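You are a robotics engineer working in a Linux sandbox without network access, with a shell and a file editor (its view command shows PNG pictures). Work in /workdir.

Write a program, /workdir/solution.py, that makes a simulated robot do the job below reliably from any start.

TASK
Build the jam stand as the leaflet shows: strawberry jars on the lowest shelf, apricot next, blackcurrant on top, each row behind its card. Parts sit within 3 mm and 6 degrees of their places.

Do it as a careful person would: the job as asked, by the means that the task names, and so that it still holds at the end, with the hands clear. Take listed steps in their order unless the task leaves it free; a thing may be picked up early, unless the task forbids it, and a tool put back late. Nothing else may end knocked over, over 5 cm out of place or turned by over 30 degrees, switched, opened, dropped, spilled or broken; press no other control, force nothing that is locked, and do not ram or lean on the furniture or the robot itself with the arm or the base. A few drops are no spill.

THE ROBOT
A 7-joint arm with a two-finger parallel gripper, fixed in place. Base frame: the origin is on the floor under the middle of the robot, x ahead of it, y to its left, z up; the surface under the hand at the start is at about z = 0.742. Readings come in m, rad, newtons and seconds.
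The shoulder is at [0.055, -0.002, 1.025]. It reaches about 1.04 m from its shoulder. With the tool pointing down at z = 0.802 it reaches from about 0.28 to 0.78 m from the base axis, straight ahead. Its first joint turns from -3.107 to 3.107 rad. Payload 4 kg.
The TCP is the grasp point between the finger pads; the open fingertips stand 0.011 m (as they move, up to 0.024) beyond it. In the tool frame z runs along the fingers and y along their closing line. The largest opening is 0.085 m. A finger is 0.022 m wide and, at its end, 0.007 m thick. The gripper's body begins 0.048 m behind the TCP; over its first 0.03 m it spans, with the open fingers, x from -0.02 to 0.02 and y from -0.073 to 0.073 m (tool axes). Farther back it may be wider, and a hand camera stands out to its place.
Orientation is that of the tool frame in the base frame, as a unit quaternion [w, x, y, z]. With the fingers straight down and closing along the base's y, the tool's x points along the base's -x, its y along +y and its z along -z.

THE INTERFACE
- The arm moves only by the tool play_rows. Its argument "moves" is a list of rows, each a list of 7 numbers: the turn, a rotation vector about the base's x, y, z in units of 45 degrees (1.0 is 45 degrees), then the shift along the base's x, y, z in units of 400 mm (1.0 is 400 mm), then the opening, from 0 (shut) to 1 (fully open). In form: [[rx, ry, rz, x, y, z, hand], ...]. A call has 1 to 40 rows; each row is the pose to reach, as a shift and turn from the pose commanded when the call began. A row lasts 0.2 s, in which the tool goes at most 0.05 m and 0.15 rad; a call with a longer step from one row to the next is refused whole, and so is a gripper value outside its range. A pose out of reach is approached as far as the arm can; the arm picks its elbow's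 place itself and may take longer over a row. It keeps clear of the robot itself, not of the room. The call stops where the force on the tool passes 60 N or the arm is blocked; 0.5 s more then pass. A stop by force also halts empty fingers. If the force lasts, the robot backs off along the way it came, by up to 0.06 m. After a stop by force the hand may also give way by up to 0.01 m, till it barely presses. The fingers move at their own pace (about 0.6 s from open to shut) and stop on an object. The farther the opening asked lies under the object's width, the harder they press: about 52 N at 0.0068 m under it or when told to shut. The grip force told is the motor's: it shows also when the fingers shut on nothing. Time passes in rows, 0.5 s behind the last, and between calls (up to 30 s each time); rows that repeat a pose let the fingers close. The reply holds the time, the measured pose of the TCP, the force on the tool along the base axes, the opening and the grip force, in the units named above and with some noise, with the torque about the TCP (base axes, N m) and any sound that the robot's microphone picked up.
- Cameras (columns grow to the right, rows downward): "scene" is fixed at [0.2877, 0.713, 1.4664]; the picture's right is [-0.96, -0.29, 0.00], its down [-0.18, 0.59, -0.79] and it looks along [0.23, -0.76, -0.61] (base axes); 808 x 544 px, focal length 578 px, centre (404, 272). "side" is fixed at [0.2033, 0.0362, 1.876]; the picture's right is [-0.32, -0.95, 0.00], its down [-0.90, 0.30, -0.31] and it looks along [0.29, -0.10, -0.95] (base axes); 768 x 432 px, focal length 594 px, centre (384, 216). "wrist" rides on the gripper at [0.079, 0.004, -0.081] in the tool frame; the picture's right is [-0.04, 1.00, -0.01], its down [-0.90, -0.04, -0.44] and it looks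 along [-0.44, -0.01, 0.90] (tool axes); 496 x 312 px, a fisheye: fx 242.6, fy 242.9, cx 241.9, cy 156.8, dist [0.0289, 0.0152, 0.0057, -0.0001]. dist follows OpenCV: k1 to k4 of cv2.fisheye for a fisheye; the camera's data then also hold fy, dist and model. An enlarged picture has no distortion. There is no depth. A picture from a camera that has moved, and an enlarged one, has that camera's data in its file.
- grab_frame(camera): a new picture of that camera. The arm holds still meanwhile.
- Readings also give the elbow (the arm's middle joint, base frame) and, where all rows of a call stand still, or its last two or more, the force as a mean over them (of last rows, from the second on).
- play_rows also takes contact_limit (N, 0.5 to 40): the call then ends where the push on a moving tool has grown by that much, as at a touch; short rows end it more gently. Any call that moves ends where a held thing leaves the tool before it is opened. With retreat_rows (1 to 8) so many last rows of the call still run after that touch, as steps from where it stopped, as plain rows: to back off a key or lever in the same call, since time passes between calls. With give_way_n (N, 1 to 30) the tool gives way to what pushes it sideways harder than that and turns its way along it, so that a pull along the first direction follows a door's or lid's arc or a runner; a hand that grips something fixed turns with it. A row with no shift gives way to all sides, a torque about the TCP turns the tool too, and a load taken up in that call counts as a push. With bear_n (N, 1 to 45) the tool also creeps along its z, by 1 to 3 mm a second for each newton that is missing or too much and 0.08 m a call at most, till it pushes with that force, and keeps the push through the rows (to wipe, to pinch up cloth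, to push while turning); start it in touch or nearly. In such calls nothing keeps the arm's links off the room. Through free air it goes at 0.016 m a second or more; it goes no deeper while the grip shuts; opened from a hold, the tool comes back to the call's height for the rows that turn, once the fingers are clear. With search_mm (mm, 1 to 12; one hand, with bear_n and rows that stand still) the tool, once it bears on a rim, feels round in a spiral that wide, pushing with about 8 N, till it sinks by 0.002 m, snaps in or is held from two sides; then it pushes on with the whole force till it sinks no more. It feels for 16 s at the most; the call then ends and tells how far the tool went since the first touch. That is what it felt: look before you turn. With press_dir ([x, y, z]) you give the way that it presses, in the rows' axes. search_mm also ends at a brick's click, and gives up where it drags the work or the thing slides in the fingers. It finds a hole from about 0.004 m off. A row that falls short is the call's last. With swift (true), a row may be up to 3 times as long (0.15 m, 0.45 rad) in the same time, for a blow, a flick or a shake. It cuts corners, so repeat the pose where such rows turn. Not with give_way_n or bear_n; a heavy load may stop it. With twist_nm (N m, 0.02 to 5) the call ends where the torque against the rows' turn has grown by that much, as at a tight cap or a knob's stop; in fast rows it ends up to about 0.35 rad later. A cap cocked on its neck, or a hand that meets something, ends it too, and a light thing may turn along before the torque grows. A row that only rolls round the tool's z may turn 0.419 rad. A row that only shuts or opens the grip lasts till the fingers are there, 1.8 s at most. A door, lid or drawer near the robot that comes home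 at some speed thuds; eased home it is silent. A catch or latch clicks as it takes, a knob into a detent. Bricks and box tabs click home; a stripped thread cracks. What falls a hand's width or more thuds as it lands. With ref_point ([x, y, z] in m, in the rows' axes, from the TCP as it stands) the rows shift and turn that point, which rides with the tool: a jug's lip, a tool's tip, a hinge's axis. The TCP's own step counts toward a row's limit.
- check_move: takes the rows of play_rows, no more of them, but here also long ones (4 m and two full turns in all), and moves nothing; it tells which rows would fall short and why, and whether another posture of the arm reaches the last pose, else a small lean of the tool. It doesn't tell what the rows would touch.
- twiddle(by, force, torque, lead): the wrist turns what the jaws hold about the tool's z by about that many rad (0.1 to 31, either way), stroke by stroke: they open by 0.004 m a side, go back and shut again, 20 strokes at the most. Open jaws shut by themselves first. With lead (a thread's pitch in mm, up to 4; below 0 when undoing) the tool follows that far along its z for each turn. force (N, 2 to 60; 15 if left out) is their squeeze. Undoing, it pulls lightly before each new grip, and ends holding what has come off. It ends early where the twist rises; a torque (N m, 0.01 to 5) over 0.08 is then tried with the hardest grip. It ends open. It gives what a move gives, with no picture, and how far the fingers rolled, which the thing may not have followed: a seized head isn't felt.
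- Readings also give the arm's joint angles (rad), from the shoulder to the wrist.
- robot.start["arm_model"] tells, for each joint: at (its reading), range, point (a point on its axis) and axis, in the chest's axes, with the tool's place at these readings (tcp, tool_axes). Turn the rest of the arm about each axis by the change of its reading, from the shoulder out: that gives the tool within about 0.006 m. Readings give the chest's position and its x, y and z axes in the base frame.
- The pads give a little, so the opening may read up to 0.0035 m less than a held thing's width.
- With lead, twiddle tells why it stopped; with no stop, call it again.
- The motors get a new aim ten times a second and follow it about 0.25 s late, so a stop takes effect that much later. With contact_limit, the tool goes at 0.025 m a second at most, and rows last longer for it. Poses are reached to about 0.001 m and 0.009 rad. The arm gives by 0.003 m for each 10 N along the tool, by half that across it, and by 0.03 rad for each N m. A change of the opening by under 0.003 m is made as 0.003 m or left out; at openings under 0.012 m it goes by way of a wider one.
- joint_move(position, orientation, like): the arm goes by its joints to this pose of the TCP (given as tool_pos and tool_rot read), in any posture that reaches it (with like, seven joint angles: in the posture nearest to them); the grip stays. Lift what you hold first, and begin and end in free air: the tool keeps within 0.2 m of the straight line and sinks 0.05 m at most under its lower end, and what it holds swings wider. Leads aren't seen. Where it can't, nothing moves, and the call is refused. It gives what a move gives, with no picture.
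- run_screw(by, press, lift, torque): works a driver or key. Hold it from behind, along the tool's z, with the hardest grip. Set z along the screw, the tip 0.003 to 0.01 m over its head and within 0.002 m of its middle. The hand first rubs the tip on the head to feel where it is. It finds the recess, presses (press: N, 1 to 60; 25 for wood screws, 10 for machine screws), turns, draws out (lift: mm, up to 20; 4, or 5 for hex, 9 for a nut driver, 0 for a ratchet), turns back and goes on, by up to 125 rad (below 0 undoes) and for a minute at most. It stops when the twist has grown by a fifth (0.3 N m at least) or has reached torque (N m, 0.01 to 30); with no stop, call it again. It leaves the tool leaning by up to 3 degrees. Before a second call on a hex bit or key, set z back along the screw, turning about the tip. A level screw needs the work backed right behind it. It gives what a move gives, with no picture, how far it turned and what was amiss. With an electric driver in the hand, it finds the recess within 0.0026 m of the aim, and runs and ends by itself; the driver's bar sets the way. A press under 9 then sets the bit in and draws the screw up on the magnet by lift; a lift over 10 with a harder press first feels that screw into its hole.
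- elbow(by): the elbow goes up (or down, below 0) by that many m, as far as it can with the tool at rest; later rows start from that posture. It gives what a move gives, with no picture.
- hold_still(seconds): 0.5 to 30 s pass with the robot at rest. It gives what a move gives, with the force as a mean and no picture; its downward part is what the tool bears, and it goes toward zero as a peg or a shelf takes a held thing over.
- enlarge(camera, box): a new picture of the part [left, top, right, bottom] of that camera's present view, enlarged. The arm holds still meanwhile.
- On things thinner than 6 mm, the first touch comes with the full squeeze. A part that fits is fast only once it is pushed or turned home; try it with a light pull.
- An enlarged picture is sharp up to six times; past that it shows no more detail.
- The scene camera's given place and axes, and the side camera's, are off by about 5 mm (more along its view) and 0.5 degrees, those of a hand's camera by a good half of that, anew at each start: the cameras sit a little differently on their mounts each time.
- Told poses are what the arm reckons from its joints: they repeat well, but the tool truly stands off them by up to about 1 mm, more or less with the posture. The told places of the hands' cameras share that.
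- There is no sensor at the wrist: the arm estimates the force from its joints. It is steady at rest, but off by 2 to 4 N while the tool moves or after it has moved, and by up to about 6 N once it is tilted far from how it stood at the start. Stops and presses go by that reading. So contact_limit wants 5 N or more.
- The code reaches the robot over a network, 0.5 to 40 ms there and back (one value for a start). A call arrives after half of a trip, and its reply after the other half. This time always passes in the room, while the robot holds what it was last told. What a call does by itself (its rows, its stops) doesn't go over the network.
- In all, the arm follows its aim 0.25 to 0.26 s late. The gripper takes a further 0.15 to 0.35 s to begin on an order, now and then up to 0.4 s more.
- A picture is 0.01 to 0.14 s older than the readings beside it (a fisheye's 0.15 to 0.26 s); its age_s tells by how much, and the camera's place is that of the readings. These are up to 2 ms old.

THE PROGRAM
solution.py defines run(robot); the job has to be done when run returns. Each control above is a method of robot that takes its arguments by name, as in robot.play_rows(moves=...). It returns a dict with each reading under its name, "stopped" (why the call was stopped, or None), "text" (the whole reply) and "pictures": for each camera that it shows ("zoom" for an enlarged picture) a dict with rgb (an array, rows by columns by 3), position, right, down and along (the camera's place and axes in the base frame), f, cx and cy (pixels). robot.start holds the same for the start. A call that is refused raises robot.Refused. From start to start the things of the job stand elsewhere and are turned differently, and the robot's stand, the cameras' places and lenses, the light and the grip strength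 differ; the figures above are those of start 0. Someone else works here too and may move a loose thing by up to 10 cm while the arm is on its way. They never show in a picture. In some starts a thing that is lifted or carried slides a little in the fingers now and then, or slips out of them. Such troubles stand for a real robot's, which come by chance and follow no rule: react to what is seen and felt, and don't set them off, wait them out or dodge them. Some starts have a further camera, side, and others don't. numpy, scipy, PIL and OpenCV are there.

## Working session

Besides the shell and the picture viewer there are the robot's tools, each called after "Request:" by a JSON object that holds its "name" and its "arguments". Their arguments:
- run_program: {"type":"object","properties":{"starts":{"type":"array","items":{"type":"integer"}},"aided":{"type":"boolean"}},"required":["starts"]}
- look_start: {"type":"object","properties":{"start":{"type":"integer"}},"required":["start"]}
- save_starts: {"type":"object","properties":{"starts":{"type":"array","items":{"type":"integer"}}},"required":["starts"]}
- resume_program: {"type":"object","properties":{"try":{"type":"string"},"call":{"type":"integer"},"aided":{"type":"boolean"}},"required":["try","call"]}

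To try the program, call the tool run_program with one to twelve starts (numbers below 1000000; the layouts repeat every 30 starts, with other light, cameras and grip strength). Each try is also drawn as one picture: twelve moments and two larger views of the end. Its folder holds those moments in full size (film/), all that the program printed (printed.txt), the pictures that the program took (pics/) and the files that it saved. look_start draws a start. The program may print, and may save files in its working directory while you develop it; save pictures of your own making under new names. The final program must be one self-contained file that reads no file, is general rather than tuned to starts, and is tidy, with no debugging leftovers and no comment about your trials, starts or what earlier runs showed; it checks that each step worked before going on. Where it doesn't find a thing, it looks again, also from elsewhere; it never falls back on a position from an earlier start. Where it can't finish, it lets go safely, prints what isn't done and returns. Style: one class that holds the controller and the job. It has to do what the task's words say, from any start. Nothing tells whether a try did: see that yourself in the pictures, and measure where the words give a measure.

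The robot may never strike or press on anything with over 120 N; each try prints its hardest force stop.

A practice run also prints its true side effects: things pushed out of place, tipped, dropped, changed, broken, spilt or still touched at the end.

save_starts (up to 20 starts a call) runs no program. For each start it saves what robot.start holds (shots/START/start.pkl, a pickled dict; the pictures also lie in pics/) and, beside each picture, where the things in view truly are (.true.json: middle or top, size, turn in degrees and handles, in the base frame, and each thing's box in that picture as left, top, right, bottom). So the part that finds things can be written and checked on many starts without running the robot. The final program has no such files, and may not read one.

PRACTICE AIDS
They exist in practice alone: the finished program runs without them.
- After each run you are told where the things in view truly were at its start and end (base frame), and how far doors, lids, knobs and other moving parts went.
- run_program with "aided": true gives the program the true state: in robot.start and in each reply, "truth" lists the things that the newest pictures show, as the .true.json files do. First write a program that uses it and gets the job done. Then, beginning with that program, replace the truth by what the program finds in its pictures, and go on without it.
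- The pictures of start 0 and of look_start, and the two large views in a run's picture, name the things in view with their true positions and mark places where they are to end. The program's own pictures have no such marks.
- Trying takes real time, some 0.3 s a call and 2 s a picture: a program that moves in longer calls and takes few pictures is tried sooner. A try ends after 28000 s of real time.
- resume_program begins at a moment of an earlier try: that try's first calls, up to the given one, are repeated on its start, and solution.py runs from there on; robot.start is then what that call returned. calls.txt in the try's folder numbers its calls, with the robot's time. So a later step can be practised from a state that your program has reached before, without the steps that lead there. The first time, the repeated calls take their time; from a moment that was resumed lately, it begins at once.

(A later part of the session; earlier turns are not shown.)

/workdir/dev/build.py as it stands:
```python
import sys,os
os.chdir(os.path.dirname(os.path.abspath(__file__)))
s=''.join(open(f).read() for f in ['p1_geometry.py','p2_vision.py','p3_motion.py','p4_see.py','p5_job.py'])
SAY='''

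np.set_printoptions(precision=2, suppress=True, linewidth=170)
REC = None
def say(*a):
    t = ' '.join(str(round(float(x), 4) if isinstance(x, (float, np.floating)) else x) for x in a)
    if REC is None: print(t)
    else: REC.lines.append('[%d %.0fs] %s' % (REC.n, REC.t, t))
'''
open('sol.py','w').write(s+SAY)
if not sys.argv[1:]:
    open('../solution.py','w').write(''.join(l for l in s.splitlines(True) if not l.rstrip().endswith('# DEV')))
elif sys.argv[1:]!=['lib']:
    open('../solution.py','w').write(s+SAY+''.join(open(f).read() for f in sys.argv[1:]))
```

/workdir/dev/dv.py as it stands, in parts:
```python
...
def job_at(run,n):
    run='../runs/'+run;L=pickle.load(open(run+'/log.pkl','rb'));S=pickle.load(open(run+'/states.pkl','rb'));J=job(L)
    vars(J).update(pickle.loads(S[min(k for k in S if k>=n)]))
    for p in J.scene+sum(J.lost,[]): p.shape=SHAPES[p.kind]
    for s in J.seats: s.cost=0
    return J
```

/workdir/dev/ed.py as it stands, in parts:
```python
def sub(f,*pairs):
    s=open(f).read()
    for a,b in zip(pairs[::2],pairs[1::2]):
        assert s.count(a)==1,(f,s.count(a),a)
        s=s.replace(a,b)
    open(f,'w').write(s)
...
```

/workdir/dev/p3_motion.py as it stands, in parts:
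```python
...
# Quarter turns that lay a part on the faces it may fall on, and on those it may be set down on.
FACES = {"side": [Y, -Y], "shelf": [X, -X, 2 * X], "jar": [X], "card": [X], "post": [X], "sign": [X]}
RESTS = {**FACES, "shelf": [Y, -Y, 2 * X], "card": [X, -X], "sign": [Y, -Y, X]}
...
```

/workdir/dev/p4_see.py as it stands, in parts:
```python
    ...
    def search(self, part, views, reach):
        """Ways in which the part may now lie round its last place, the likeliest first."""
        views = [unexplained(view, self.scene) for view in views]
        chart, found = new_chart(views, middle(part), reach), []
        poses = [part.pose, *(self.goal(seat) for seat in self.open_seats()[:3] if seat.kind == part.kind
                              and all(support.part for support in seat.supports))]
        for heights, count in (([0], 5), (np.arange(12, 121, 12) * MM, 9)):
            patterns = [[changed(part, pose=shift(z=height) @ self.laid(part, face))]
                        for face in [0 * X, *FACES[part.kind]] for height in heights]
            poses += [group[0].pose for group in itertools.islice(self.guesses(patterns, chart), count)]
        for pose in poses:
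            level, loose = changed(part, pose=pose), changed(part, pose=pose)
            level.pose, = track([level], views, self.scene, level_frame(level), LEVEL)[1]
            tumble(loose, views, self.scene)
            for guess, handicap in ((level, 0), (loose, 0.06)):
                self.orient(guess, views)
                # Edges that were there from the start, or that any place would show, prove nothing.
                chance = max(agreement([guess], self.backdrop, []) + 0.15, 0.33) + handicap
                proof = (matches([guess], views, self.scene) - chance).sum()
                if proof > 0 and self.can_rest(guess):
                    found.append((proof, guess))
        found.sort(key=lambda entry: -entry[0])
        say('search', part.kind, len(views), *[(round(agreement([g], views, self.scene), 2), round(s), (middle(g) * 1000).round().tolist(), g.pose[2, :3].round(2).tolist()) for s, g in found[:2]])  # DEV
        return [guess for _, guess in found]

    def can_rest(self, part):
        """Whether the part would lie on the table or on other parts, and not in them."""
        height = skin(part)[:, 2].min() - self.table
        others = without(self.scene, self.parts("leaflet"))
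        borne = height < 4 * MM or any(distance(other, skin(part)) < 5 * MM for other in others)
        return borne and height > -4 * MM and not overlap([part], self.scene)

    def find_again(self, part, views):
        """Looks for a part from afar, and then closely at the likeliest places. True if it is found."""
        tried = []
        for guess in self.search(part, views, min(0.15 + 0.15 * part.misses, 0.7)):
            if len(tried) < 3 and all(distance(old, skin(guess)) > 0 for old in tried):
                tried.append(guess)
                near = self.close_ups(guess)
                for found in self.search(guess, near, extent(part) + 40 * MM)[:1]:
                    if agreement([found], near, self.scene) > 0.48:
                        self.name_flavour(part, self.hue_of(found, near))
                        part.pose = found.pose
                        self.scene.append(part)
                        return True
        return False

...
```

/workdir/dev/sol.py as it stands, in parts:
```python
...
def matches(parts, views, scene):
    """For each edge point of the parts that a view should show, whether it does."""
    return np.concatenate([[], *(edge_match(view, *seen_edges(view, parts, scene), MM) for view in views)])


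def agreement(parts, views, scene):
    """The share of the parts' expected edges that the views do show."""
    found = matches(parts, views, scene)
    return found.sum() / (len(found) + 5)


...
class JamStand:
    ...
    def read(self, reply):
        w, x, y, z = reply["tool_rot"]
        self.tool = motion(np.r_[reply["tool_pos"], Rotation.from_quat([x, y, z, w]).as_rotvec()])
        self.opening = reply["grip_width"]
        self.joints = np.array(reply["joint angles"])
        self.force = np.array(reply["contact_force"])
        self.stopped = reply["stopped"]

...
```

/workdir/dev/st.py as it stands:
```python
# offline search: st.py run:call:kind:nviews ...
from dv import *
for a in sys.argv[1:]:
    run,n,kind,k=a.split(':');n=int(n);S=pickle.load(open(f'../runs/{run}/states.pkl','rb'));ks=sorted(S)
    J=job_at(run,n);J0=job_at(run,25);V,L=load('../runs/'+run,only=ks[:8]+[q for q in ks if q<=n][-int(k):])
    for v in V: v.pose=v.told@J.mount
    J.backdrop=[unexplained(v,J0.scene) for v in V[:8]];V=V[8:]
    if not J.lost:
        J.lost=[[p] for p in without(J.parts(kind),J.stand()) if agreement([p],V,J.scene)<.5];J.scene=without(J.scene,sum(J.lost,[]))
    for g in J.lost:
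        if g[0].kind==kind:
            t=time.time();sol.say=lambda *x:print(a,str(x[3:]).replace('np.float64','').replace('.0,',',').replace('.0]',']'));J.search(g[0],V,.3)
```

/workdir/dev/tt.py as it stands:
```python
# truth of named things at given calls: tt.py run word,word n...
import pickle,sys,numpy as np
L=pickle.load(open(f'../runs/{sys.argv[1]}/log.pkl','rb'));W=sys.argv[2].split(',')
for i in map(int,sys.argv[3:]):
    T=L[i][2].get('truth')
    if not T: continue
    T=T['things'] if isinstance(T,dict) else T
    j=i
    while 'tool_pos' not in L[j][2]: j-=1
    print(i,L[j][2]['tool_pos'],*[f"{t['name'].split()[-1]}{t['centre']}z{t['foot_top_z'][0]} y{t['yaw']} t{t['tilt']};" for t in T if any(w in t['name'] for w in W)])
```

```bash
cd /workdir/dev; export OMP_NUM_THREADS=1 OPENBLAS_NUM_THREADS=1; sed -i 's/"jar": \[X\], "card": \[X\], "post": \[X\], "sign": \[X\]}/"jar": [Y], "card": [X], "post": [Y], "sign": [X]}/' p3_motion.py; grep -n "^FACES" p3_motion.py; python3 build.py lib; (python3 mc.py 0 jar shelf > o1.txt 2>&1 &) ; cat p2_vision.py | sed -n 1,300p
```

```text
13:FACES = {"side": [Y, -Y], "shelf": [X, -X, 2 * X], "jar": [Y], "card": [X], "post": [Y], "sign": [X]}


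# --------------------------------------------------------------------------------- vision

SECTORS = 8
CELL = 4 * MM


def new_view(picture):
    """A pinhole picture with, for each edge direction, every pixel's distance to such an edge."""
    axes = np.column_stack([picture[name] for name in ("right", "down", "along")])
    pose = motion(np.r_[picture["position"], Rotation.from_matrix(axes).as_rotvec()])
    rgb = np.ascontiguousarray(picture["rgb"], np.uint8)
    smooth = cv2.GaussianBlur(rgb, (0, 0), 0.9)
    slopes = np.array([cv2.Sobel(smooth, cv2.CV_32F, *order) for order in ((1, 0), (0, 1))])
    channel = np.hypot(*slopes).argmax(2)
    dx, dy = np.take_along_axis(slopes, channel[None, ..., None], 3)[..., 0]
    edges = cv2.Canny(dx.astype(np.int16), dy.astype(np.int16), 14, 30, L2gradient=True) > 0
    sectors = np.arange(SECTORS)[:, None, None] * np.pi / SECTORS
    alike = abs(np.cos(np.arctan2(dy, dx) - sectors)) > np.cos(np.pi / SECTORS)
    return SimpleNamespace(rgb=rgb, gaps=edge_gaps(edges & alike), pose=pose, told=pose, free=inside(rgb),
                           focal=picture["f"], centre=np.array([picture["cx"], picture["cy"]]) - 0.5)


def inside(rgb):
    """A mask of the picture without its border."""
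    return np.pad(np.ones(np.array(rgb.shape[:2]) - 8, np.uint8), 4)


def edge_gaps(layers):
    gaps = [cv2.distanceTransform(np.uint8(~layer), cv2.DIST_L2, 3) for layer in layers]
    return np.minimum(gaps, 999).astype(np.float16)


def project(view, points):
    rays = apply(inverse(view.pose), points)
    return view.centre + view.focal * rays[..., :2] / np.maximum(rays[..., 2:], 1e-4)


def pixel_index(view, points):
    """Rows and columns of points; what is outside the picture falls on its unused border."""
    pixels = np.clip(project(view, points) + 0.5, 0, np.array(view.free.shape[::-1]) - 1).astype(int)
    return pixels[..., 1], pixels[..., 0]


def mask_hand(view, tool, opening):
    for block in hand_shape(opening)[:-3]:
        corners = block[2:5] + (block[5:] + MM) * list(itertools.product((-1, 1), repeat=3))
        pixels = np.clip(project(view, apply(tool, corners)), -2e4, 2e4).astype(np.int32)
        cv2.fillConvexPoly(view.free, cv2.convexHull(pixels), 0)


def seen_edges(view, parts, scene):
    """Points and directions of those edges of the parts that the view should show."""
    eye = view.pose[:3, 3]
    points, directions = np.concatenate([outline(part, eye) for part in parts], axis=1)
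    shown = view.free[pixel_index(view, points)] > 0
    shown &= abs((unit(points - eye) * directions).sum(1)) < 0.96
    shown[shown] = unhidden(points[shown], eye, [*parts, *without(scene, parts)])
    return points[shown], directions[shown]


def unexplained(view, scene):
    """The view without the edges of the known parts."""
    points, directions = seen_edges(view, scene, [])
    known = np.zeros_like(view.free)
    for along in np.linspace(-3 * MM, 3 * MM, 5):
        known[pixel_index(view, points + along * directions)] = 1
    known = ndimage.binary_dilation(known, iterations=2)
    return changed(view, gaps=edge_gaps((view.gaps == 0) & ~known))


def edge_normals(view, points, directions):
    """Edges' normals in the picture, and the pixels they move along these for each metre."""
    rays = points - view.pose[:3, 3]
    planes = np.cross(rays, directions)
    normals = planes @ view.pose[:3, :2]
    length = np.linalg.norm(normals, axis=-1, keepdims=True) + 1e-12
    return normals / length, planes * view.focal / (length * (rays @ view.pose[:3, 2:3]))


def edge_match(view, points, directions, tolerance):
    """1 where the picture has such an edge, falling to 0 at the tolerance."""
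    normals, gains = edge_normals(view, points, directions)
    sectors = np.rint(np.arctan2(normals[..., 1], normals[..., 0]) * SECTORS / np.pi).astype(int)
    gaps = view.gaps[(sectors % SECTORS, *pixel_index(view, points))]
    return np.maximum(1 - (gaps / (1 + tolerance * np.linalg.norm(gains, axis=-1))) ** 2, 0)


def matches(parts, views, scene):
    """For each edge point of the parts that a view should show, whether it does."""
    return np.concatenate([[], *(edge_match(view, *seen_edges(view, parts, scene), MM) for view in views)])


def agreement(parts, views, scene):
    """The share of the parts' expected edges that the views do show."""
    found = matches(parts, views, scene)
    return found.sum() / (len(found) + 5)


def level_edges(views, grid, height):
    """For each level direction, how well the views agree on an edge at each cell of a grid."""
    points = np.insert(grid, 2, height, axis=2)
    total, count = np.zeros((SECTORS, *grid.shape[:2]), np.float32), 0.5
    for view in views:
        shown = view.free[pixel_index(view, points)] > 0
        count = count + shown
        for sector in range(SECTORS):
            direction = turn(sector * np.pi / SECTORS * Z)[:3, 0]
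            total[sector, shown] += edge_match(view, points[shown], direction, 5 * MM)
    return np.float32((total - 0.5 * np.roll(total, SECTORS // 2, axis=0)) / count)


def new_chart(views, centre=(0.44, 0.1), reach=(0.54, 0.9)):
    """A grid over part of the table, with the views' level edges at any height."""
    low, high = np.subtract(centre[:2], reach), np.add(centre[:2], reach)
    grid = np.stack(np.meshgrid(*map(np.arange, low, high, (CELL, CELL)), indexing="ij"), axis=2)
    return SimpleNamespace(views=views, grid=grid,
                           edges_at=functools.cache(functools.partial(level_edges, views, grid)))


def scan(parts, chart, count):
    """The best scores and level moves that take parts drawn at the origin to cells of the chart."""
    grid, eye = chart.grid, 5 * Z
    points, directions = np.concatenate([outline(part, eye) for part in parts], axis=1)
    chosen = np.flatnonzero((abs(directions[:, 2]) < 0.2) & unhidden(points, eye, parts))
    chosen = np.random.default_rng(0).permutation(chosen)[:90]
    points, directions = points[chosen], directions[chosen]
    rim = int(np.linalg.norm(points[:, :2], axis=1).max() / CELL) + 2
    levels = 2 * np.rint(points[:, 2] / (2 * MM))
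    maps = {level: np.pad(chart.edges_at(level * MM), ((0, 0), (rim, rim), (rim, rim)))
            for level in set(levels)}
    rows, columns = grid.shape[:2]
    best, best_yaw = np.zeros((2, rows, columns), np.float32)
    for yaw in np.linspace(0, 2 * np.pi, 4 * rim, endpoint=False):
        cells = np.rint(apply(turn(yaw * Z), points)[:, :2] / CELL).astype(int) + rim
        sectors = np.rint((heading(directions.T) + yaw) * SECTORS / np.pi).astype(int) % SECTORS
        score = np.zeros_like(best)
        for (i, j), sector, level in zip(cells, sectors, levels):
            score += maps[level][sector, i:i + rows, j:j + columns]
        best_yaw[score > best] = yaw
        best = np.maximum(best, score)
    peaks = np.argwhere((best == ndimage.maximum_filter(best, max(7, rim // 3))) & (best > 0))
    peaks = sorted(map(tuple, peaks), key=lambda peak: -best[peak])[:count]
    return [(best[peak] / len(points), shift(*grid[peak]) @ turn(best_yaw[peak] * Z)) for peak in peaks]


def move_parts(parts, move):
    for part in parts:
        part.pose = move @ part.pose


def try_steps(parts, views, scene, frame, steps, tolerance):
    """Moves the parts with the frame by that step which fits their edges best. Gives the new frame."""
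    moves = np.array([frame @ motion(step) for step in steps]) @ inverse(frame)
    score = -np.linalg.norm(moves @ frame - frame, axis=(1, 2))
    for view in views:
        points, directions = seen_edges(view, parts, scene)
        stride = len(points) // 120 + 1
        spins = moves[:, :3, :3].swapaxes(1, 2)
        moved = points[::stride] @ spins + moves[:, None, :3, 3]
        score += stride * edge_match(view, moved, directions[::stride] @ spins, tolerance).sum(1)
    move_parts(parts, moves[score.argmax()])
    return moves[score.argmax()] @ frame


def align(parts, views, scene, frame, reach, spin):
    """Slides and turns the parts together in the frame's xy plane to where their edges fit best."""
    for _ in range(2):
        shifts = np.linspace(-reach, reach, 9)
        steps = itertools.product(shifts, shifts, [0], [0], [0], np.linspace(-spin, spin, 7))
        frame = try_steps(parts, views, scene, frame, steps, reach / 3.5)
        reach, spin = reach / 3, spin / 2.5


def tumble(part, views, scene):
    """Moves and tilts a part in every way to where its edges fit best."""
    chance = np.random.default_rng(0)
    for reach in np.geomspace(10 * MM, 2 * MM, 7):
        steps = chance.normal(size=(400, 6)) * reach * np.repeat([0.5, 0.7 / extent(part)], 3)
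        try_steps([part], views, scene, level_frame(part), np.r_[steps, 0 * steps[:1]], reach / 2)
    refine([part], views, scene, level_frame(part), [5 * MM] * 3 + [0.1] * 3)


def edge_offsets(view, points, normals, reach):
    """Pixels from each point to the edge beside it, and a weight for each."""
    along = np.arange(-reach - 3, reach + 3.1, 0.5)
    lines = project(view, points)[:, None] + along[:, None] * normals[:, None]
    beside = normals[:, None, ::-1] * [1, -1]
    light = cv2.LUT(view.rgb, np.linspace(0, 1, 256, dtype=np.float32) ** 2.2)
    profiles = np.mean([cv2.remap(light, np.float32(lines + k * beside), None, cv2.INTER_CUBIC)
                        for k in (-2, -1, 0, 1, 2)], axis=0)
    slope = np.linalg.norm(ndimage.gaussian_filter1d(profiles, 1.4, axis=1, order=1), axis=2)
    slope *= 230 / (profiles.mean((1, 2))[:, None] + 0.01) ** 0.55
    before, here, after = slope[:, :-2], slope[:, 1:-1], slope[:, 2:]
    peaks = (here > before) & (here >= after) & (here > 3.5) & (abs(along[1:-1]) <= reach)
    score = peaks * np.sqrt(here) * np.exp(-1.4 * (along[1:-1] / reach) ** 2)
    best = np.arange(len(points)), score.argmax(1)
    bend = np.minimum((before - 2 * here + after)[best], -1e-6)
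    offsets = along[1:-1][best[1]] + peaks[best] * 0.25 * (before - after)[best] / bend
    return offsets, peaks[best] * np.minimum(here[best] / 12, 1) / (1 + (4 * offsets / reach) ** 2) ** 2


def edge_equations(view, parts, scene, reach):
    """Weighted rows of gains @ (shift of the point) = offset, with their points."""
    points, directions = seen_edges(view, parts, scene)
    if not len(points):
        return points, points, np.zeros(0)
    normals, gains = edge_normals(view, points, directions)
    offsets, weights = edge_offsets(view, points, normals, reach)
    weights = np.sqrt(weights) / np.hypot(0.7, 0.4 * MM * np.linalg.norm(gains, axis=1))
    return points, gains * weights[:, None], offsets * weights


def motion_gains(frame, points, gains):
    """The gains of points as gains of a small motion of the frame that carries them."""
    return np.c_[gains @ frame[:3, :3], np.cross(points - frame[:3, 3], gains) @ frame[:3, :3]]


def refine(parts, views, scene, frame, doubt):
    """Fits the parts together to the edges; doubt is the likely motion along the frame's axes."""
    stiffness, total = np.diag(1 / (np.square(doubt) + 1e-14)), np.zeros(6)
    for reach in (6, 5, 4, 3, 3):
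        matrix, vector = stiffness.copy(), -stiffness @ total
        for view in views:
            points, gains, offsets = edge_equations(view, parts, scene, reach)
            rows = motion_gains(frame, points, gains)
            matrix += rows.T @ rows
            vector += rows.T @ offsets
        step = np.linalg.solve(matrix, vector)
        move_parts(parts, frame @ motion(step) @ inverse(frame))
        frame, total = frame @ motion(step), total + step


def track(parts, views, scene, frame, doubt):
    """Fits the parts in the frame's xy plane; a place farther off has to fit clearly better."""
    others, best, fitted = without(scene, parts), -1, parts
    for reach in (0, 6 * MM, 16 * MM):
        copies = [changed(part) for part in parts]
        if reach:
            align(copies, views, others, frame, reach, min(0.3, 1.5 * reach / extent(parts[0])))
        refine(copies, views, others, frame, doubt)
        score = agreement(copies, views, others)
        if score > best + 0.05:
            best, fitted = score, copies
        if best > 0.8:
            break
    return best, [part.pose for part in fitted]


def colour(part, patch, views, scene):
    """The colour of a patch on the part, black where no view shows it."""
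    points, colours = to_world(part, block_edges(np.array(patch), 2 * MM)[:, 0]), [np.zeros((1, 3))]
    for view in views:
        shown = view.free[pixel_index(view, points)] > 0
        shown &= unhidden(points, view.pose[:3, 3], [part, *scene])
        colours.append(view.rgb[pixel_index(view, points[shown])])
    return np.concatenate(colours).mean(0)


def hue(rgb):
    """In radians: purple is below red at 0, orange above it."""
    return np.angle(rgb @ np.exp(2j * np.pi / 3 * np.arange(3)))


def level_frame(part):
    return shift(*middle(part))


def calibrate(groups, views):
    """Fits groups of parts, their common size and height, and the views. Gives the mount's error."""
    scene, count = sum(groups, []), len(views)
    shared, own = np.repeat([[4 * MM, 0.006], [0.4 * MM, 0.0006]], 3, axis=1) ** 2
    spread = np.kron(np.ones((count, count)), np.diag(shared)) + np.kron(np.eye(count), np.diag(own))
    stiffness = 1e3 * np.eye(6 * count + 3 * len(groups) + 2)
    stiffness[:6 * count, :6 * count] = np.linalg.inv(spread)
    for reach in (5, 5, 4, 4, 3, 3, 2, 2):
        errors = np.array([difference(np.eye(4), inverse(view.told) @ view.pose) for view in views])
        matrix, vector = stiffness.copy(), -stiffness[:, :6 * count] @ errors.ravel()
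        for (i, view), (k, group) in itertools.product(enumerate(views), enumerate(groups)):
            points, gains, offsets = edge_equations(view, group, scene, reach)
            rows = np.c_[-motion_gains(view.pose, points, gains),
                         motion_gains(level_frame(group[0]), points, gains)[:, [0, 1, 5]],
                         gains[:, 2], (gains * (points - group[0].pose[:3, 3])).sum(1)]
            columns = np.r_[6 * i + np.arange(6), 6 * count + 3 * k + np.arange(3), -2, -1]
            matrix[np.ix_(columns, columns)] += rows.T @ rows
            vector[columns] += rows.T @ offsets
        *steps, rise, growth = np.linalg.solve(matrix, vector)
        for view, step in zip(views, np.reshape(steps[:6 * count], (-1, 6))):
            view.pose = view.pose @ motion(step)
        for group, (x, y, yaw) in zip(groups, np.reshape(steps[6 * count:], (-1, 3))):
            frame, foot = level_frame(group[0]), group[0].pose[:3, 3]
            for part in group:
                part.pose = shift(*growth * (part.pose[:3, 3] - foot)) @ part.pose
                part.size = part.size * (1 + growth)
            move_parts(group, frame @ motion([x, y, rise, 0, 0, yaw]) @ inverse(frame))
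    say('  scatter', errors.std(0) * 1000)  # DEV
    return motion(errors.mean(0))
```

```bash
cd /workdir/dev; export OMP_NUM_THREADS=1 OPENBLAS_NUM_THREADS=1; python3 - <<'E'
s=open('st.py').read()
s=s.replace("J0=job_at(run,25)","J0=job_at(run,next(q for q in ks if pickle.loads(S[q]).get('seats')))")
open('st.py','w').write(s)
E
time python3 st.py 014_start11:200:shelf:2 014_start12:191:shelf:2 014_start13:198:shelf:2 014_start12:788:post:8 014_start12:788:card:8 014_start10:132:side:2 014_start11:162:shelf:8; python3 tt.py 014_start11 shelf 162 200;python3 tt.py 014_start12 shelf 191; python3 tt.py 014_start13 shelf 198; python3 tt.py 014_start12 post,card 788;  python3 tt.py 014_start10 side 132
```

```text
014_start11:200:shelf:2 (((0.87), 323, [303, 149, 751], [0, -0, 1]), ((0.87), 288, [303, 149, 750], [0, -0.02, 1]))
014_start12:191:shelf:2 (((0.89), 333, [83, 543, 737], [0, -0, 1]), ((0.9), 307, [83, 543, 737], [0, -0.02, 1]))
014_start13:198:shelf:2 (((0.5), 31, [772, 134, 769], [0.03, -0.99, -0.17]),)
014_start12:788:post:8 (((0.61), 49, [544, 325, 841], [0.1, 0, 1]), ((0.33), 1, [819, 74, 820], [0, 0, 1]))
014_start10:132:side:2 (((0.69), 275, [428, -28, 749], [1, -0, 0]), ((0.72), 242, [460, 69, 766], [1, 0.01, 0.02]))
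014_start10:132:side:2 (((0.73), 246, [460, 69, 766], [1, 0.01, 0.02]), ((0.73), 245, [460, 69, 766], [1, 0.01, 0.02]))
014_start11:162:shelf:8 (((0.87), 420, [303, 149, 751], [-0, -0, 1]), ((0.88), 380, [302, 149, 750], [-0, -0.04, 1]))
162 [0.4802, -0.4555, 1.0801] shelf[0.303, 0.149, 0.75]z0.742 y-83.0 t0; shelf[0.402, 0.179, 0.75]z0.742 y-88.0 t0; shelf[0.485, 0.178, 0.75]z0.742 y-87.0 t0;
200 [0.288, 0.1621, 0.9725] shelf[0.303, 0.149, 0.75]z0.742 y-83.0 t0; shelf[0.402, 0.179, 0.75]z0.742 y-88.0 t0; shelf[0.485, 0.178, 0.75]z0.742 y-87.0 t0;
191 [0.0634, 0.5389, 0.9572] shelf[0.42, 0.347, 0.779]z0.772 y48.0 t0; shelf[0.083, 0.544, 0.739]z0.731 y-42.0 t0; shelf[0.101, 0.633, 0.739]z0.731 y-40.0 t0;
198 [0.7266, 0.1291, 0.9367] shelf[0.374, 0.286, 0.743]z0.736 y-96.0 t0; shelf[0.456, 0.283, 0.743]z0.736 y-99.0 t0; shelf[0.66, -0.052, 0.754]z0.736 y79.0 t160;
788 [0.06, 0.6198, 1.0798] post[0.544, 0.324, 0.828]z0.736 y-15.0 t5; post[0.589, 0.289, 0.828]z0.736 y-56.0 t0; card[0.629, 0.237, 0.758]z0.743 y149.0 t0; card[0.429, 0.322, 0.798]z0.776 y48.0 t166;
132 [0.421, -0.0468, 0.9457] side[0.46, 0.07, 0.766]z0.755 y-166.0 t88; side[0.429, -0.028, 0.748]z0.74 y150.0 t90;
real	1m44.071s
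user	1m42.662s
sys	0m0.638s
```

```bash
cd /workdir/dev; export OMP_NUM_THREADS=1 OPENBLAS_NUM_THREADS=1; cat ed.py; cat drop.py; cat build.py; cat o1.txt
```

```text
def sub(f,*pairs):
    s=open(f).read()
    for a,b in zip(pairs[::2],pairs[1::2]):
        assert s.count(a)==1,(f,s.count(a),a)
        s=s.replace(a,b)
    open(f,'w').write(s)
def between(f,a,b,new):
    s=open(f).read();i=s.index(a);j=s.index(b,i+1) if b else len(s)
    open(f,'w').write(s[:i]+new+s[j:])

# ======================= development: drop parts on purpose
DROPS = ['side', 'shelf', 'jar', 'card', 'post', 'sign']
_travel = JamStand.travel
def travel(self, pose):
    global RNG, TODO
    if 'RNG' not in globals():
        RNG = np.random.default_rng(int(abs(sum(self.robot.start['pictures']['scene']['position'])) * 1e6))
        TODO = {k: int(RNG.integers({'side': 2, 'shelf': 3, 'jar': 9, 'card': 3, 'post': 2, 'sign': 1}[k])) for k in DROPS}
    if self.load and self.load.seat.supports:
        k = self.load.part.kind
        if TODO.get(k) == sum(p.kind == k for p in self.stand()):
            del TODO[k]; rows = self.route(pose); f = RNG.uniform(0.1, 0.8)
            self.play(rows[:max(1, int(len(rows) * f))]); g = self.grip
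            say('DROP', k, round(f, 2), self.tool[:3, 3] * 1000)
            self.grip = min(g + 0.016, 0.085); self.play(rows[max(1, int(len(rows) * f)):][:3]); self.set_grip(g)
    return _travel(self, pose)
JamStand.travel = travel
JamStand.ROUNDS = 18
import sys,os
os.chdir(os.path.dirname(os.path.abspath(__file__)))
s=''.join(open(f).read() for f in ['p1_geometry.py','p2_vision.py','p3_motion.py','p4_see.py','p5_job.py'])
SAY='''

np.set_printoptions(precision=2, suppress=True, linewidth=170)
REC = None
def say(*a):
    t = ' '.join(str(round(float(x), 4) if isinstance(x, (float, np.floating)) else x) for x in a)
    if REC is None: print(t)
    else: REC.lines.append('[%d %.0fs] %s' % (REC.n, REC.t, t))
'''
open('sol.py','w').write(s+SAY)
if not sys.argv[1:]:
    open('../solution.py','w').write(''.join(l for l in s.splitlines(True) if not l.rstrip().endswith('# DEV')))
elif sys.argv[1:]!=['lib']:
    open('../solution.py','w').write(s+SAY+''.join(open(f).read() for f in sys.argv[1:]))
```

```bash
cd /workdir/dev; export OMP_NUM_THREADS=1 OPENBLAS_NUM_THREADS=1; python3 - <<'E'
from ed import *
sub('p4_see.py',"""                    if agreement([found], near, self.scene) > 0.48:
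""","""                    if agreement([found], near, self.scene) > self.chance(found) + 0.15:
""","""                # Edges that were there from the start, or that any place would show, prove nothing.
                chance = max(agreement([guess], self.backdrop, []) + 0.15, 0.33) + handicap
                proof = (matches([guess], views, self.scene) - chance).sum()
""","""                proof = (matches([guess], views, self.scene) - self.chance(guess) - handicap).sum()
""","""    def can_rest(self, part):
""",'''    def chance(self, part):
        """The agreement that proves nothing: with edges that any place shows or that were always there."""
        return max(agreement([part], self.backdrop, []) + 0.15, 0.33)

    def can_rest(self, part):
''')
sub('drop.py',"RNG.uniform(0.1, 0.8)","RNG.uniform(0, 0.8) ** 2")
E
python3 build.py hooks.py; (python3 mc.py 0 post card > o2.txt 2>&1 &)
```

```text
(no output)
```

Request:
{"name": "run_program", "arguments": {"starts": [16,18,22,24,26,28], "aided": true}}

```text
start 16: the program did not end by itself; ended at 327 s after 197 calls; force stops 0; side effects: js jar12 is still touched; picture: runs/015_start16/film.png
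truly, at the start (base frame, m): jam stand base middle [0.402, 0.462, 0.765], turned -62.0 degrees; stepped side middle [0.265, 0.231, 0.798], turned -143.0 degrees; sign post middle [0.628, 0.385, 0.838], turned -179.0 degrees; stepped side middle [0.296, 0.332, 0.798], turned -145.0 degrees; sign post middle [0.655, 0.344, 0.838], turned 47.0 degrees; jar shelf middle [0.048, 0.483, 0.756], turned -54.0 degrees; flavour card middle [0.668, 0.285, 0.774], turned 124.0 degrees; strawberry jam jar middle [0.438, 0.245, 0.769], turned -53.0 degrees; strawberry jam jar middle [0.446, 0.075, 0.769], turned 9.0 degrees; strawberry jam jar middle [0.374, 0.133, 0.769], turned -81.0 degrees; jar shelf middle [0.119, 0.535, 0.756], turned -55.0 degrees; flavour card middle [0.703, 0.233, 0.774], turned -56.0 degrees; apricot jam jar middle [0.484, 0.284, 0.769], turned -65.0 degrees; apricot jam jar middle [0.552, 0.058, 0.769], turned -171.0 degrees; apricot jam jar middle [0.436, 0.165, 0.769], turned -7.0 degrees; jar shelf middle [0.155, 0.637, 0.756], turned -41.0 degrees
truly, at the end (base frame, m): jam stand base middle [0.402, 0.462, 0.765], turned -62.0 degrees; stepped side middle [0.442, 0.369, 0.806], turned -62.0 degrees; sign post middle [0.628, 0.385, 0.838], turned -179.0 degrees; stepped side middle [0.348, 0.548, 0.806], turned -62.0 degrees; sign post middle [0.655, 0.344, 0.838], turned 47.0 degrees; jar shelf middle [0.447, 0.486, 0.848], turned -62.0 degrees; flavour card middle [0.668, 0.285, 0.774], turned 124.0 degrees; strawberry jam jar middle [0.319, 0.488, 0.811], turned -27.0 degrees; strawberry jam jar middle [0.347, 0.434, 0.811], turned 51.0 degrees; strawberry jam jar middle [0.376, 0.38, 0.811], turned -50.0 degrees; jar shelf middle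 [0.342, 0.431, 0.793], turned -62.0 degrees; flavour card middle [0.703, 0.233, 0.774], turned -56.0 degrees; apricot jam jar middle [0.484, 0.284, 0.769], turned -65.0 degrees; apricot jam jar middle [0.552, 0.058, 0.769], turned -171.0 degrees; apricot jam jar middle [0.4, 0.461, 0.874], turned 19.0 degrees; jar shelf middle [0.395, 0.459, 0.821], turned -62.0 degrees

start 18: the simulator could not run this start; take another

start 22: the simulator could not run this start; take another

start 24: the program ran to its end; ended at 1531 s after 805 calls; force stops 0; side effects: none; picture: runs/015_start24/film.png
truly, at the start (base frame, m): jam stand base middle [0.552, 0.056, 0.756], turned -69.0 degrees; stepped side middle [0.283, 0.031, 0.79], turned -162.0 degrees; sign post middle [0.661, -0.086, 0.832], turned 117.0 degrees; stepped side middle [0.382, 0.062, 0.79], turned -162.0 degrees; sign post middle [0.685, -0.131, 0.832], turned 162.0 degrees; jar shelf middle [0.256, 0.307, 0.747], turned 100.0 degrees; flavour card middle [0.723, -0.251, 0.765], turned 118.0 degrees; strawberry jam jar middle [0.511, -0.152, 0.76], turned -91.0 degrees; strawberry jam jar middle [0.525, -0.221, 0.76], turned -39.0 degrees; strawberry jam jar middle [0.402, -0.242, 0.76], turned -88.0 degrees; jar shelf middle [0.355, 0.301, 0.747], turned -74.0 degrees; flavour card middle [0.747, -0.201, 0.765], turned 118.0 degrees; apricot jam jar middle [0.461, -0.367, 0.76], turned -49.0 degrees; apricot jam jar middle [0.431, -0.148, 0.76], turned -89.0 degrees; apricot jam jar middle [0.613, -0.297, 0.76], turned -66.0 degrees; jar shelf middle [0.442, 0.336, 0.747], turned -70.0 degrees
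truly, at the end (base frame, m): jam stand base middle [0.555, 0.054, 0.756], turned -69.0 degrees; stepped side middle [0.585, -0.047, 0.798], turned -69.0 degrees; sign post middle [0.623, 0.156, 0.835], turned 65.0 degrees; stepped side middle [0.51, 0.15, 0.798], turned -69.0 degrees; sign post middle [0.674, 0.022, 0.835], turned 170.0 degrees; jar shelf middle [0.606, 0.073, 0.843], turned -69.0 degrees; flavour card middle [0.469, 0.02, 0.797], turned 111.0 degrees; strawberry jam jar middle [0.497, 0.031, 0.804], turned -24.0 degrees; strawberry jam jar middle [0.519, -0.029, 0.804], turned 28.0 degrees; strawberry jam jar middle [0.474, 0.091, 0.804], turned -46.0 degrees; jar shelf middle [0.491, 0.029, 0.785], turned -69.0 degrees; flavour card middle [0.526, 0.043, 0.825], turned 111.0 degrees; apricot jam jar middle [0.553, 0.053, 0.833], turned -2.0 degrees; apricot jam jar middle [0.53, 0.113, 0.833], turned -52.0 degrees; apricot jam jar middle [0.576, -0.006, 0.833], turned -35.0 degrees; jar shelf middle [0.547, 0.052, 0.814], turned -69.0 degrees
Looking again: the side did not go into its place.
The jam stand is built.
real 3286 cpu 376

start 26: the program did not end by itself; ended at 793 s after 357 calls; force stops 0; side effects: js card2 is still touched; picture: runs/015_start26/film.png
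truly, at the start (base frame, m): jam stand base middle [0.57, 0.502, 0.751], turned -143.0 degrees; stepped side middle [0.304, 0.304, 0.784], turned -136.0 degrees; sign post middle [0.695, 0.356, 0.824], turned 85.0 degrees; stepped side middle [0.415, 0.363, 0.784], turned -167.0 degrees; sign post middle [0.699, 0.306, 0.824], turned 84.0 degrees; jar shelf middle [0.174, 0.513, 0.742], turned -50.0 degrees; flavour card middle [0.686, 0.185, 0.76], turned 94.0 degrees; strawberry jam jar middle [0.474, 0.11, 0.755], turned -48.0 degrees; strawberry jam jar middle [0.698, 0.038, 0.755], turned 128.0 degrees; strawberry jam jar middle [0.604, 0.095, 0.755], turned -41.0 degrees; jar shelf middle [0.187, 0.627, 0.742], turned -44.0 degrees; flavour card middle [0.727, 0.22, 0.76], turned 94.0 degrees; apricot jam jar middle [0.52, 0.06, 0.755], turned -31.0 degrees; apricot jam jar middle [0.519, 0.297, 0.755], turned -28.0 degrees; apricot jam jar middle [0.623, 0.177, 0.755], turned -45.0 degrees; jar shelf middle [0.26, 0.672, 0.742], turned 131.0 degrees
truly, at the end (base frame, m): jam stand base middle [0.57, 0.502, 0.751], turned -143.0 degrees; stepped side middle [0.485, 0.446, 0.792], turned -143.0 degrees; sign post middle [0.695, 0.356, 0.824], turned 84.0 degrees; stepped side middle [0.647, 0.571, 0.792], turned -143.0 degrees; sign post middle [0.698, 0.306, 0.824], turned 83.0 degrees; jar shelf middle [0.529, 0.556, 0.78], turned -142.0 degrees; flavour card middle [0.515, 0.574, 0.791], turned 38.0 degrees; strawberry jam jar middle [0.484, 0.515, 0.798], turned -13.0 degrees; strawberry jam jar middle [0.532, 0.552, 0.798], turned 180.0 degrees; strawberry jam jar middle [0.58, 0.59, 0.798], turned -7.0 degrees; jar shelf middle [0.565, 0.508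, 0.807], turned -142.0 degrees; flavour card middle [0.552, 0.527, 0.818], turned 38.0 degrees; apricot jam jar middle [0.569, 0.504, 0.825], turned 7.0 degrees; apricot jam jar middle [0.52, 0.467, 0.825], turned -35.0 degrees; apricot jam jar middle [0.616, 0.542, 0.825], turned -26.0 degrees; jar shelf middle [0.602, 0.461, 0.835], turned -143.0 degrees

start 28: the program did not end by itself; ended at 206 s after 127 calls; force stops 0; side effects: js shelf0 is still touched; picture: runs/015_start28/film.png
truly, at the start (base frame, m): jam stand base middle [0.513, 0.035, 0.75], turned -90.0 degrees; stepped side middle [0.286, 0.018, 0.782], turned 176.0 degrees; sign post middle [0.567, -0.172, 0.821], turned 87.0 degrees; stepped side middle [0.354, 0.032, 0.782], turned 164.0 degrees; sign post middle [0.568, -0.22, 0.821], turned -137.0 degrees; jar shelf middle [0.32, 0.283, 0.741], turned -94.0 degrees; flavour card middle [0.548, -0.335, 0.759], turned 90.0 degrees; strawberry jam jar middle [0.435, -0.279, 0.754], turned -79.0 degrees; strawberry jam jar middle [0.349, -0.197, 0.754], turned -104.0 degrees; strawberry jam jar middle [0.477, -0.152, 0.754], turned -98.0 degrees; jar shelf middle [0.434, 0.29, 0.741], turned -86.0 degrees; flavour card middle [0.589, -0.304, 0.759], turned 90.0 degrees; apricot jam jar middle [0.259, -0.266, 0.754], turned -76.0 degrees; apricot jam jar middle [0.263, -0.34, 0.754], turned -121.0 degrees; apricot jam jar middle [0.438, -0.223, 0.754], turned -110.0 degrees; jar shelf middle [0.565, 0.298, 0.741], turned -87.0 degrees
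truly, at the end (base frame, m): jam stand base middle [0.513, 0.035, 0.75], turned -90.0 degrees; stepped side middle [0.505, -0.064, 0.789], turned -90.0 degrees; sign post middle [0.567, -0.172, 0.821], turned 87.0 degrees; stepped side middle [0.505, 0.133, 0.789], turned -90.0 degrees; sign post middle [0.568, -0.22, 0.821], turned -137.0 degrees; jar shelf middle [0.562, 0.035, 0.852], turned -89.0 degrees; flavour card middle [0.548, -0.335, 0.759], turned 90.0 degrees; strawberry jam jar middle [0.435, -0.279, 0.754], turned -79.0 degrees; strawberry jam jar middle [0.349, -0.197, 0.754], turned -104.0 degrees; strawberry jam jar middle [0.477, -0.152, 0.754], turned -98.0 degrees; jar shelf middle [0.506, 0.034, 0.805], turned -90.0 degrees; flavour card middle [0.589, -0.304, 0.759], turned 90.0 degrees; apricot jam jar middle [0.259, -0.266, 0.754], turned -76.0 degrees; apricot jam jar middle [0.263, -0.34, 0.754], turned -121.0 degrees; apricot jam jar middle [0.438, -0.223, 0.754], turned -110.0 degrees; jar shelf middle [0.448, 0.034, 0.778], turned -90.0 degrees
```

```bash
cd /workdir; for s in 16 18 22 26 28; do echo == $s; ls runs/015_start$s 2>/dev/null | tr '\n' ' '; tail -n 3 runs/015_start$s/printed.txt 2>/dev/null; tail -n 2 runs/015_start$s/calls.txt 2>/dev/null | cut -c1-200; done; cat dev/o1.txt dev/o2.txt; ps aux | grep mc.py | head -3; free -m; df -h /workdir | tail -1; du -sh runs
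```

```text
== 16
calls.txt film film.png pics printed.txt solution.py 196 327.1 s hold_still
197 327.3 s enlarge
== 18
pics printed.txt solution.py Looking again: the jar is no longer where it was.
== 22
pics printed.txt solution.py == 26
calls.txt film film.png pics printed.txt solution.py 356 788.0 s play_rows
357 792.6 s play_rows
== 28
calls.txt film film.png pics printed.txt solution.py 126 204.4 s play_rows
127 205.5 s hold_still
jar 1712s S lS S S lS S S lS lS S lS lS lS S S lS S lS S S
post 2417s lS lS lS lS lS S lS lS lS lS S S olS S S S lS S lS lS
agent    32260  0.0  0.0   4320  2676 ?        S    01:46   0:00 grep mc.py
               total        used        free      shared  buff/cache   available
Mem:            3984         443        3542          13         223        3541
Swap:              0           0           0
/dev/vda        252G  6.6G   75G   9% /
4.8G	runs
```

```bash
cd /workdir; ls -la runs/015_start24/*.pkl runs/013_start3/*.pkl; cat /sys/fs/cgroup/memory.events 2>/dev/null; dmesg 2>/dev/null | grep -i -E "oom|killed" | tail -5 | cut -c1-160; cat dev/hooks.py
```

```text
-rw-r--r-- 1 agent agent    1651456 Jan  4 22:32 runs/013_start3/log.pkl
-rw-r--r-- 1 agent agent    4217153 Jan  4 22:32 runs/013_start3/states.pkl
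-rw-r--r-- 1 agent agent    3004230 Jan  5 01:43 runs/015_start24/log.pkl
-rw-r--r-- 1 agent agent 3430451742 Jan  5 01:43 runs/015_start24/states.pkl


# ======================= development recorder (not part of the final program)
import pickle, traceback, time as _time
class Rec:
    def __init__(s, robot):
        s._r = robot; s.start = robot.start; s.Refused = robot.Refused; s.log = []; s.lines = []; s.states = {}; s.n = 0; s.t = 0; s._add('start', {}, robot.start)
    def _add(s, name, kw, r):
        q = dict(r); q['pictures'] = {c: {**p, 'rgb': None} for c, p in r['pictures'].items()}
        s.t = r.get('time', s.t); s.truth = r.get('truth')
        s.log.append((name, kw, q))
    def __getattr__(s, name):
        def call(**kw):
            r = getattr(s._r, name)(**kw); s.n += 1; s._add(name, kw, r); return r
        return call
_look = JamStand.look
def look(self, *a, **k):
    v = _look(self, *a, **k)
    REC.states[REC.n] = pickle.dumps({k: x for k, x in vars(self).items() if k not in ('robot', 'views')})
    return v
JamStand.look = look
_run = run
def run(robot):
    global REC
    REC = Rec(robot); t0 = _time.time()
    try: _run(REC)
    except Exception: print(traceback.format_exc()[-500:])
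    pickle.dump(REC.log, open('log.pkl', 'wb')); pickle.dump(REC.states, open('states.pkl', 'wb'))
    open('trace.txt', 'w').write('\n'.join(REC.lines) + '\n')
    print('real %.0f cpu %.0f' % (_time.time() - t0, _time.process_time()))
```

```bash
cd /workdir/dev; export OMP_NUM_THREADS=1 OPENBLAS_NUM_THREADS=1; rm ../runs/015_start24/states.pkl; sed -i "s/('robot', 'views')/('robot', 'views', 'backdrop')/" hooks.py; python3 build.py hooks.py; cat rep.py; grep -n -B25 -A3 TROUBLE ../runs/015_start24/trace.txt | cut -c1-150 | head -60
```

```text
# short report of what was unusual in each run
import sys,re,glob
for d in sorted(sum((glob.glob('../runs/'+a+'*') if '_' not in a else ['../runs/'+a] for a in sys.argv[1:]),[]),key=lambda d:(d[:11],int(d.split('start')[1]))):
    print('==',d[8:]);cur='';pk=[];mult=[]
    for l in open(d+'/trace.txt'):
        l=l.rstrip();n=l.split()[0][1:];t=l.split('] ',1)[1].strip() if '] ' in l else ''
        if ' cost ' in t:
            cur=t.split()[0];pk=[cur,n,0];mult.append(pk)
            if float(t.split('cost ')[1].split()[0])>9 or 'seat' not in t: print('  ',n,t[:100])
        elif t.startswith('poke'): pk[2]+=1
        elif t.startswith(('TROUBLE','DROP')): print('  ',n,t)
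        elif t.startswith('search'): print('  ',n,re.sub(r'np.float64|[(),]|\.0\b','',t.split(') (')[0]))
        elif t.startswith('stop') and 'changed by' not in t: print('  ',n,cur,re.sub(r' +',' ',t)[:70])
        elif t.startswith('gauge'):
            a,b=map(float,t.split()[1:3]);v=list(map(float,t.split('[')[1].rstrip(']').split()))
            if (0<b<.55) or (b>a and (max(map(abs,v[:3]))>1.5 or abs(v[4])>20)): print('  ',n,cur,re.sub(r' +',' ',t))
        elif t.startswith('locate'):
            sc=float(t.split()[3]);v=list(map(float,t.split('[')[1].rstrip(']').split()))
            if sc<.52 or max(map(abs,v[:2]))>2.3: print('  ',n,re.sub(r' +',' ',t))
    print('   pokes:',[(a,int(b),c) for a,b,c in mult if c>1])
113-[122 172s]   poke (1.2, 2.4) err [ 0.68  0.16 33.78 -2.82  2.73 -1.29]
114-[124 174s]   stop stopped in row 4: the force on the tool changed by as much a [ 1.56 -0.83 27.    0.87 -2.7   0.43]
115-[124 174s]   poke (0.0, -3.6) err [ 0.31 -3.66 33.35  2.73 -0.18  2.76]
116-[126 176s]   stop stopped in row 4: the force on the tool changed by as much a [-0.15 -1.03 27.4  -2.04  0.74 -5.78]
117-[126 176s]   poke (0.0, 3.6) err [-0.18  1.61 33.85 -1.52 -1.65 -3.46]
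118-[128 178s]   stop stopped in row 4: the force on the tool changed by as much a [ 1.29 -0.84 27.5  -1.17 -3.09 -1.46]
119-[128 178s]   poke (-1.2, -3.6) err [-0.89 -3.94 33.86  2.36 -2.22  0.87]
120-[130 180s]   stop stopped in row 4: the force on the tool changed by as much a [ 0.28 -1.25 27.4  -2.56  2.67 -9.73]
121-[130 180s]   poke (-1.2, 3.6) err [-1.13  1.82 33.9  -3.51 -1.44 -7.4 ]
122-[132 183s]   stop stopped in row 4: the force on the tool changed by as much a [ 1.23  0.39 27.1   2.02  1.58 -1.64]
123-[132 183s]   poke (1.2, -3.6) err [ 0.05 -3.75 33.53 -0.84  2.44  0.69]
124-[134 185s]   stop stopped in row 3: the force on the tool changed by as much a [-0.09 -0.81 28.   -4.81  4.28 -7.71]
125-[134 185s]   poke (1.2, 3.6) err [ 0.87  1.5  34.55 -5.83 -2.96 -5.38]
126-[136 187s]   stop stopped in row 4: the force on the tool changed by as much a [  0.27  -1.27  27.2  -13.04  -5.31  -2.97]
127-[136 187s]   poke (-2.4, 0.0) err [ -1.4   -1.58  33.62   0.16 -14.09  -0.65]
128-[138 189s]   stop stopped in row 5: the force on the tool changed by as much a [ 0.03  0.31 27.4   8.36  0.73  0.12]
129-[138 189s]   poke (2.4, 0.0) err [ 0.6  -1.1  33.77  2.23  8.05  2.45]
130-[140 192s]   stop stopped in row 4: the force on the tool changed by as much a [  1.19  -1.73  27.2  -11.    -4.92  -1.08]
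131-[140 192s]   poke (-2.4, -1.2) err [ -0.71  -2.07  33.61   0.53 -12.05   1.24]
132-[142 194s]   stop stopped in row 4: the force on the tool changed by as much a [-0.15 -1.5  27.   -3.19 -3.54 -3.71]
133-[142 194s]   poke (-2.4, 1.2) err [-1.94 -0.75 33.37  2.06 -4.27 -1.39]
134-[144 196s]   stop stopped in row 4: the force on the tool changed by as much a [ 0.45  0.14 27.3  10.33  1.1   0.04]
135-[144 196s]   poke (2.4, -1.2) err [ 0.79 -1.95 33.66  2.59 10.01  2.37]
136-[146 199s]   stop stopped in row 4: the force on the tool changed by as much a [-0.18 -0.32 27.    0.43 -0.75 -1.55]
137-[146 199s]   poke (2.4, 1.2) err [ 1.54 -0.42 33.4   0.76  0.11  0.78]
138:[147 200s] TROUBLE the side did not go into its place
139-[150 204s]   gauge 0.43 0.43 [ 0. -0.  0. -0. -0.  0.]
140-[151 206s]   stop stopped in row 4: the force on the tool changed by as much a [ 0.64 -0.1   4.4   0.64  3.21 -1.15]
141-[152 207s]   trim [ 0.03  0.65  4.41  0.32  0.18 -0.16] [0.12 0.51 4.44]
```

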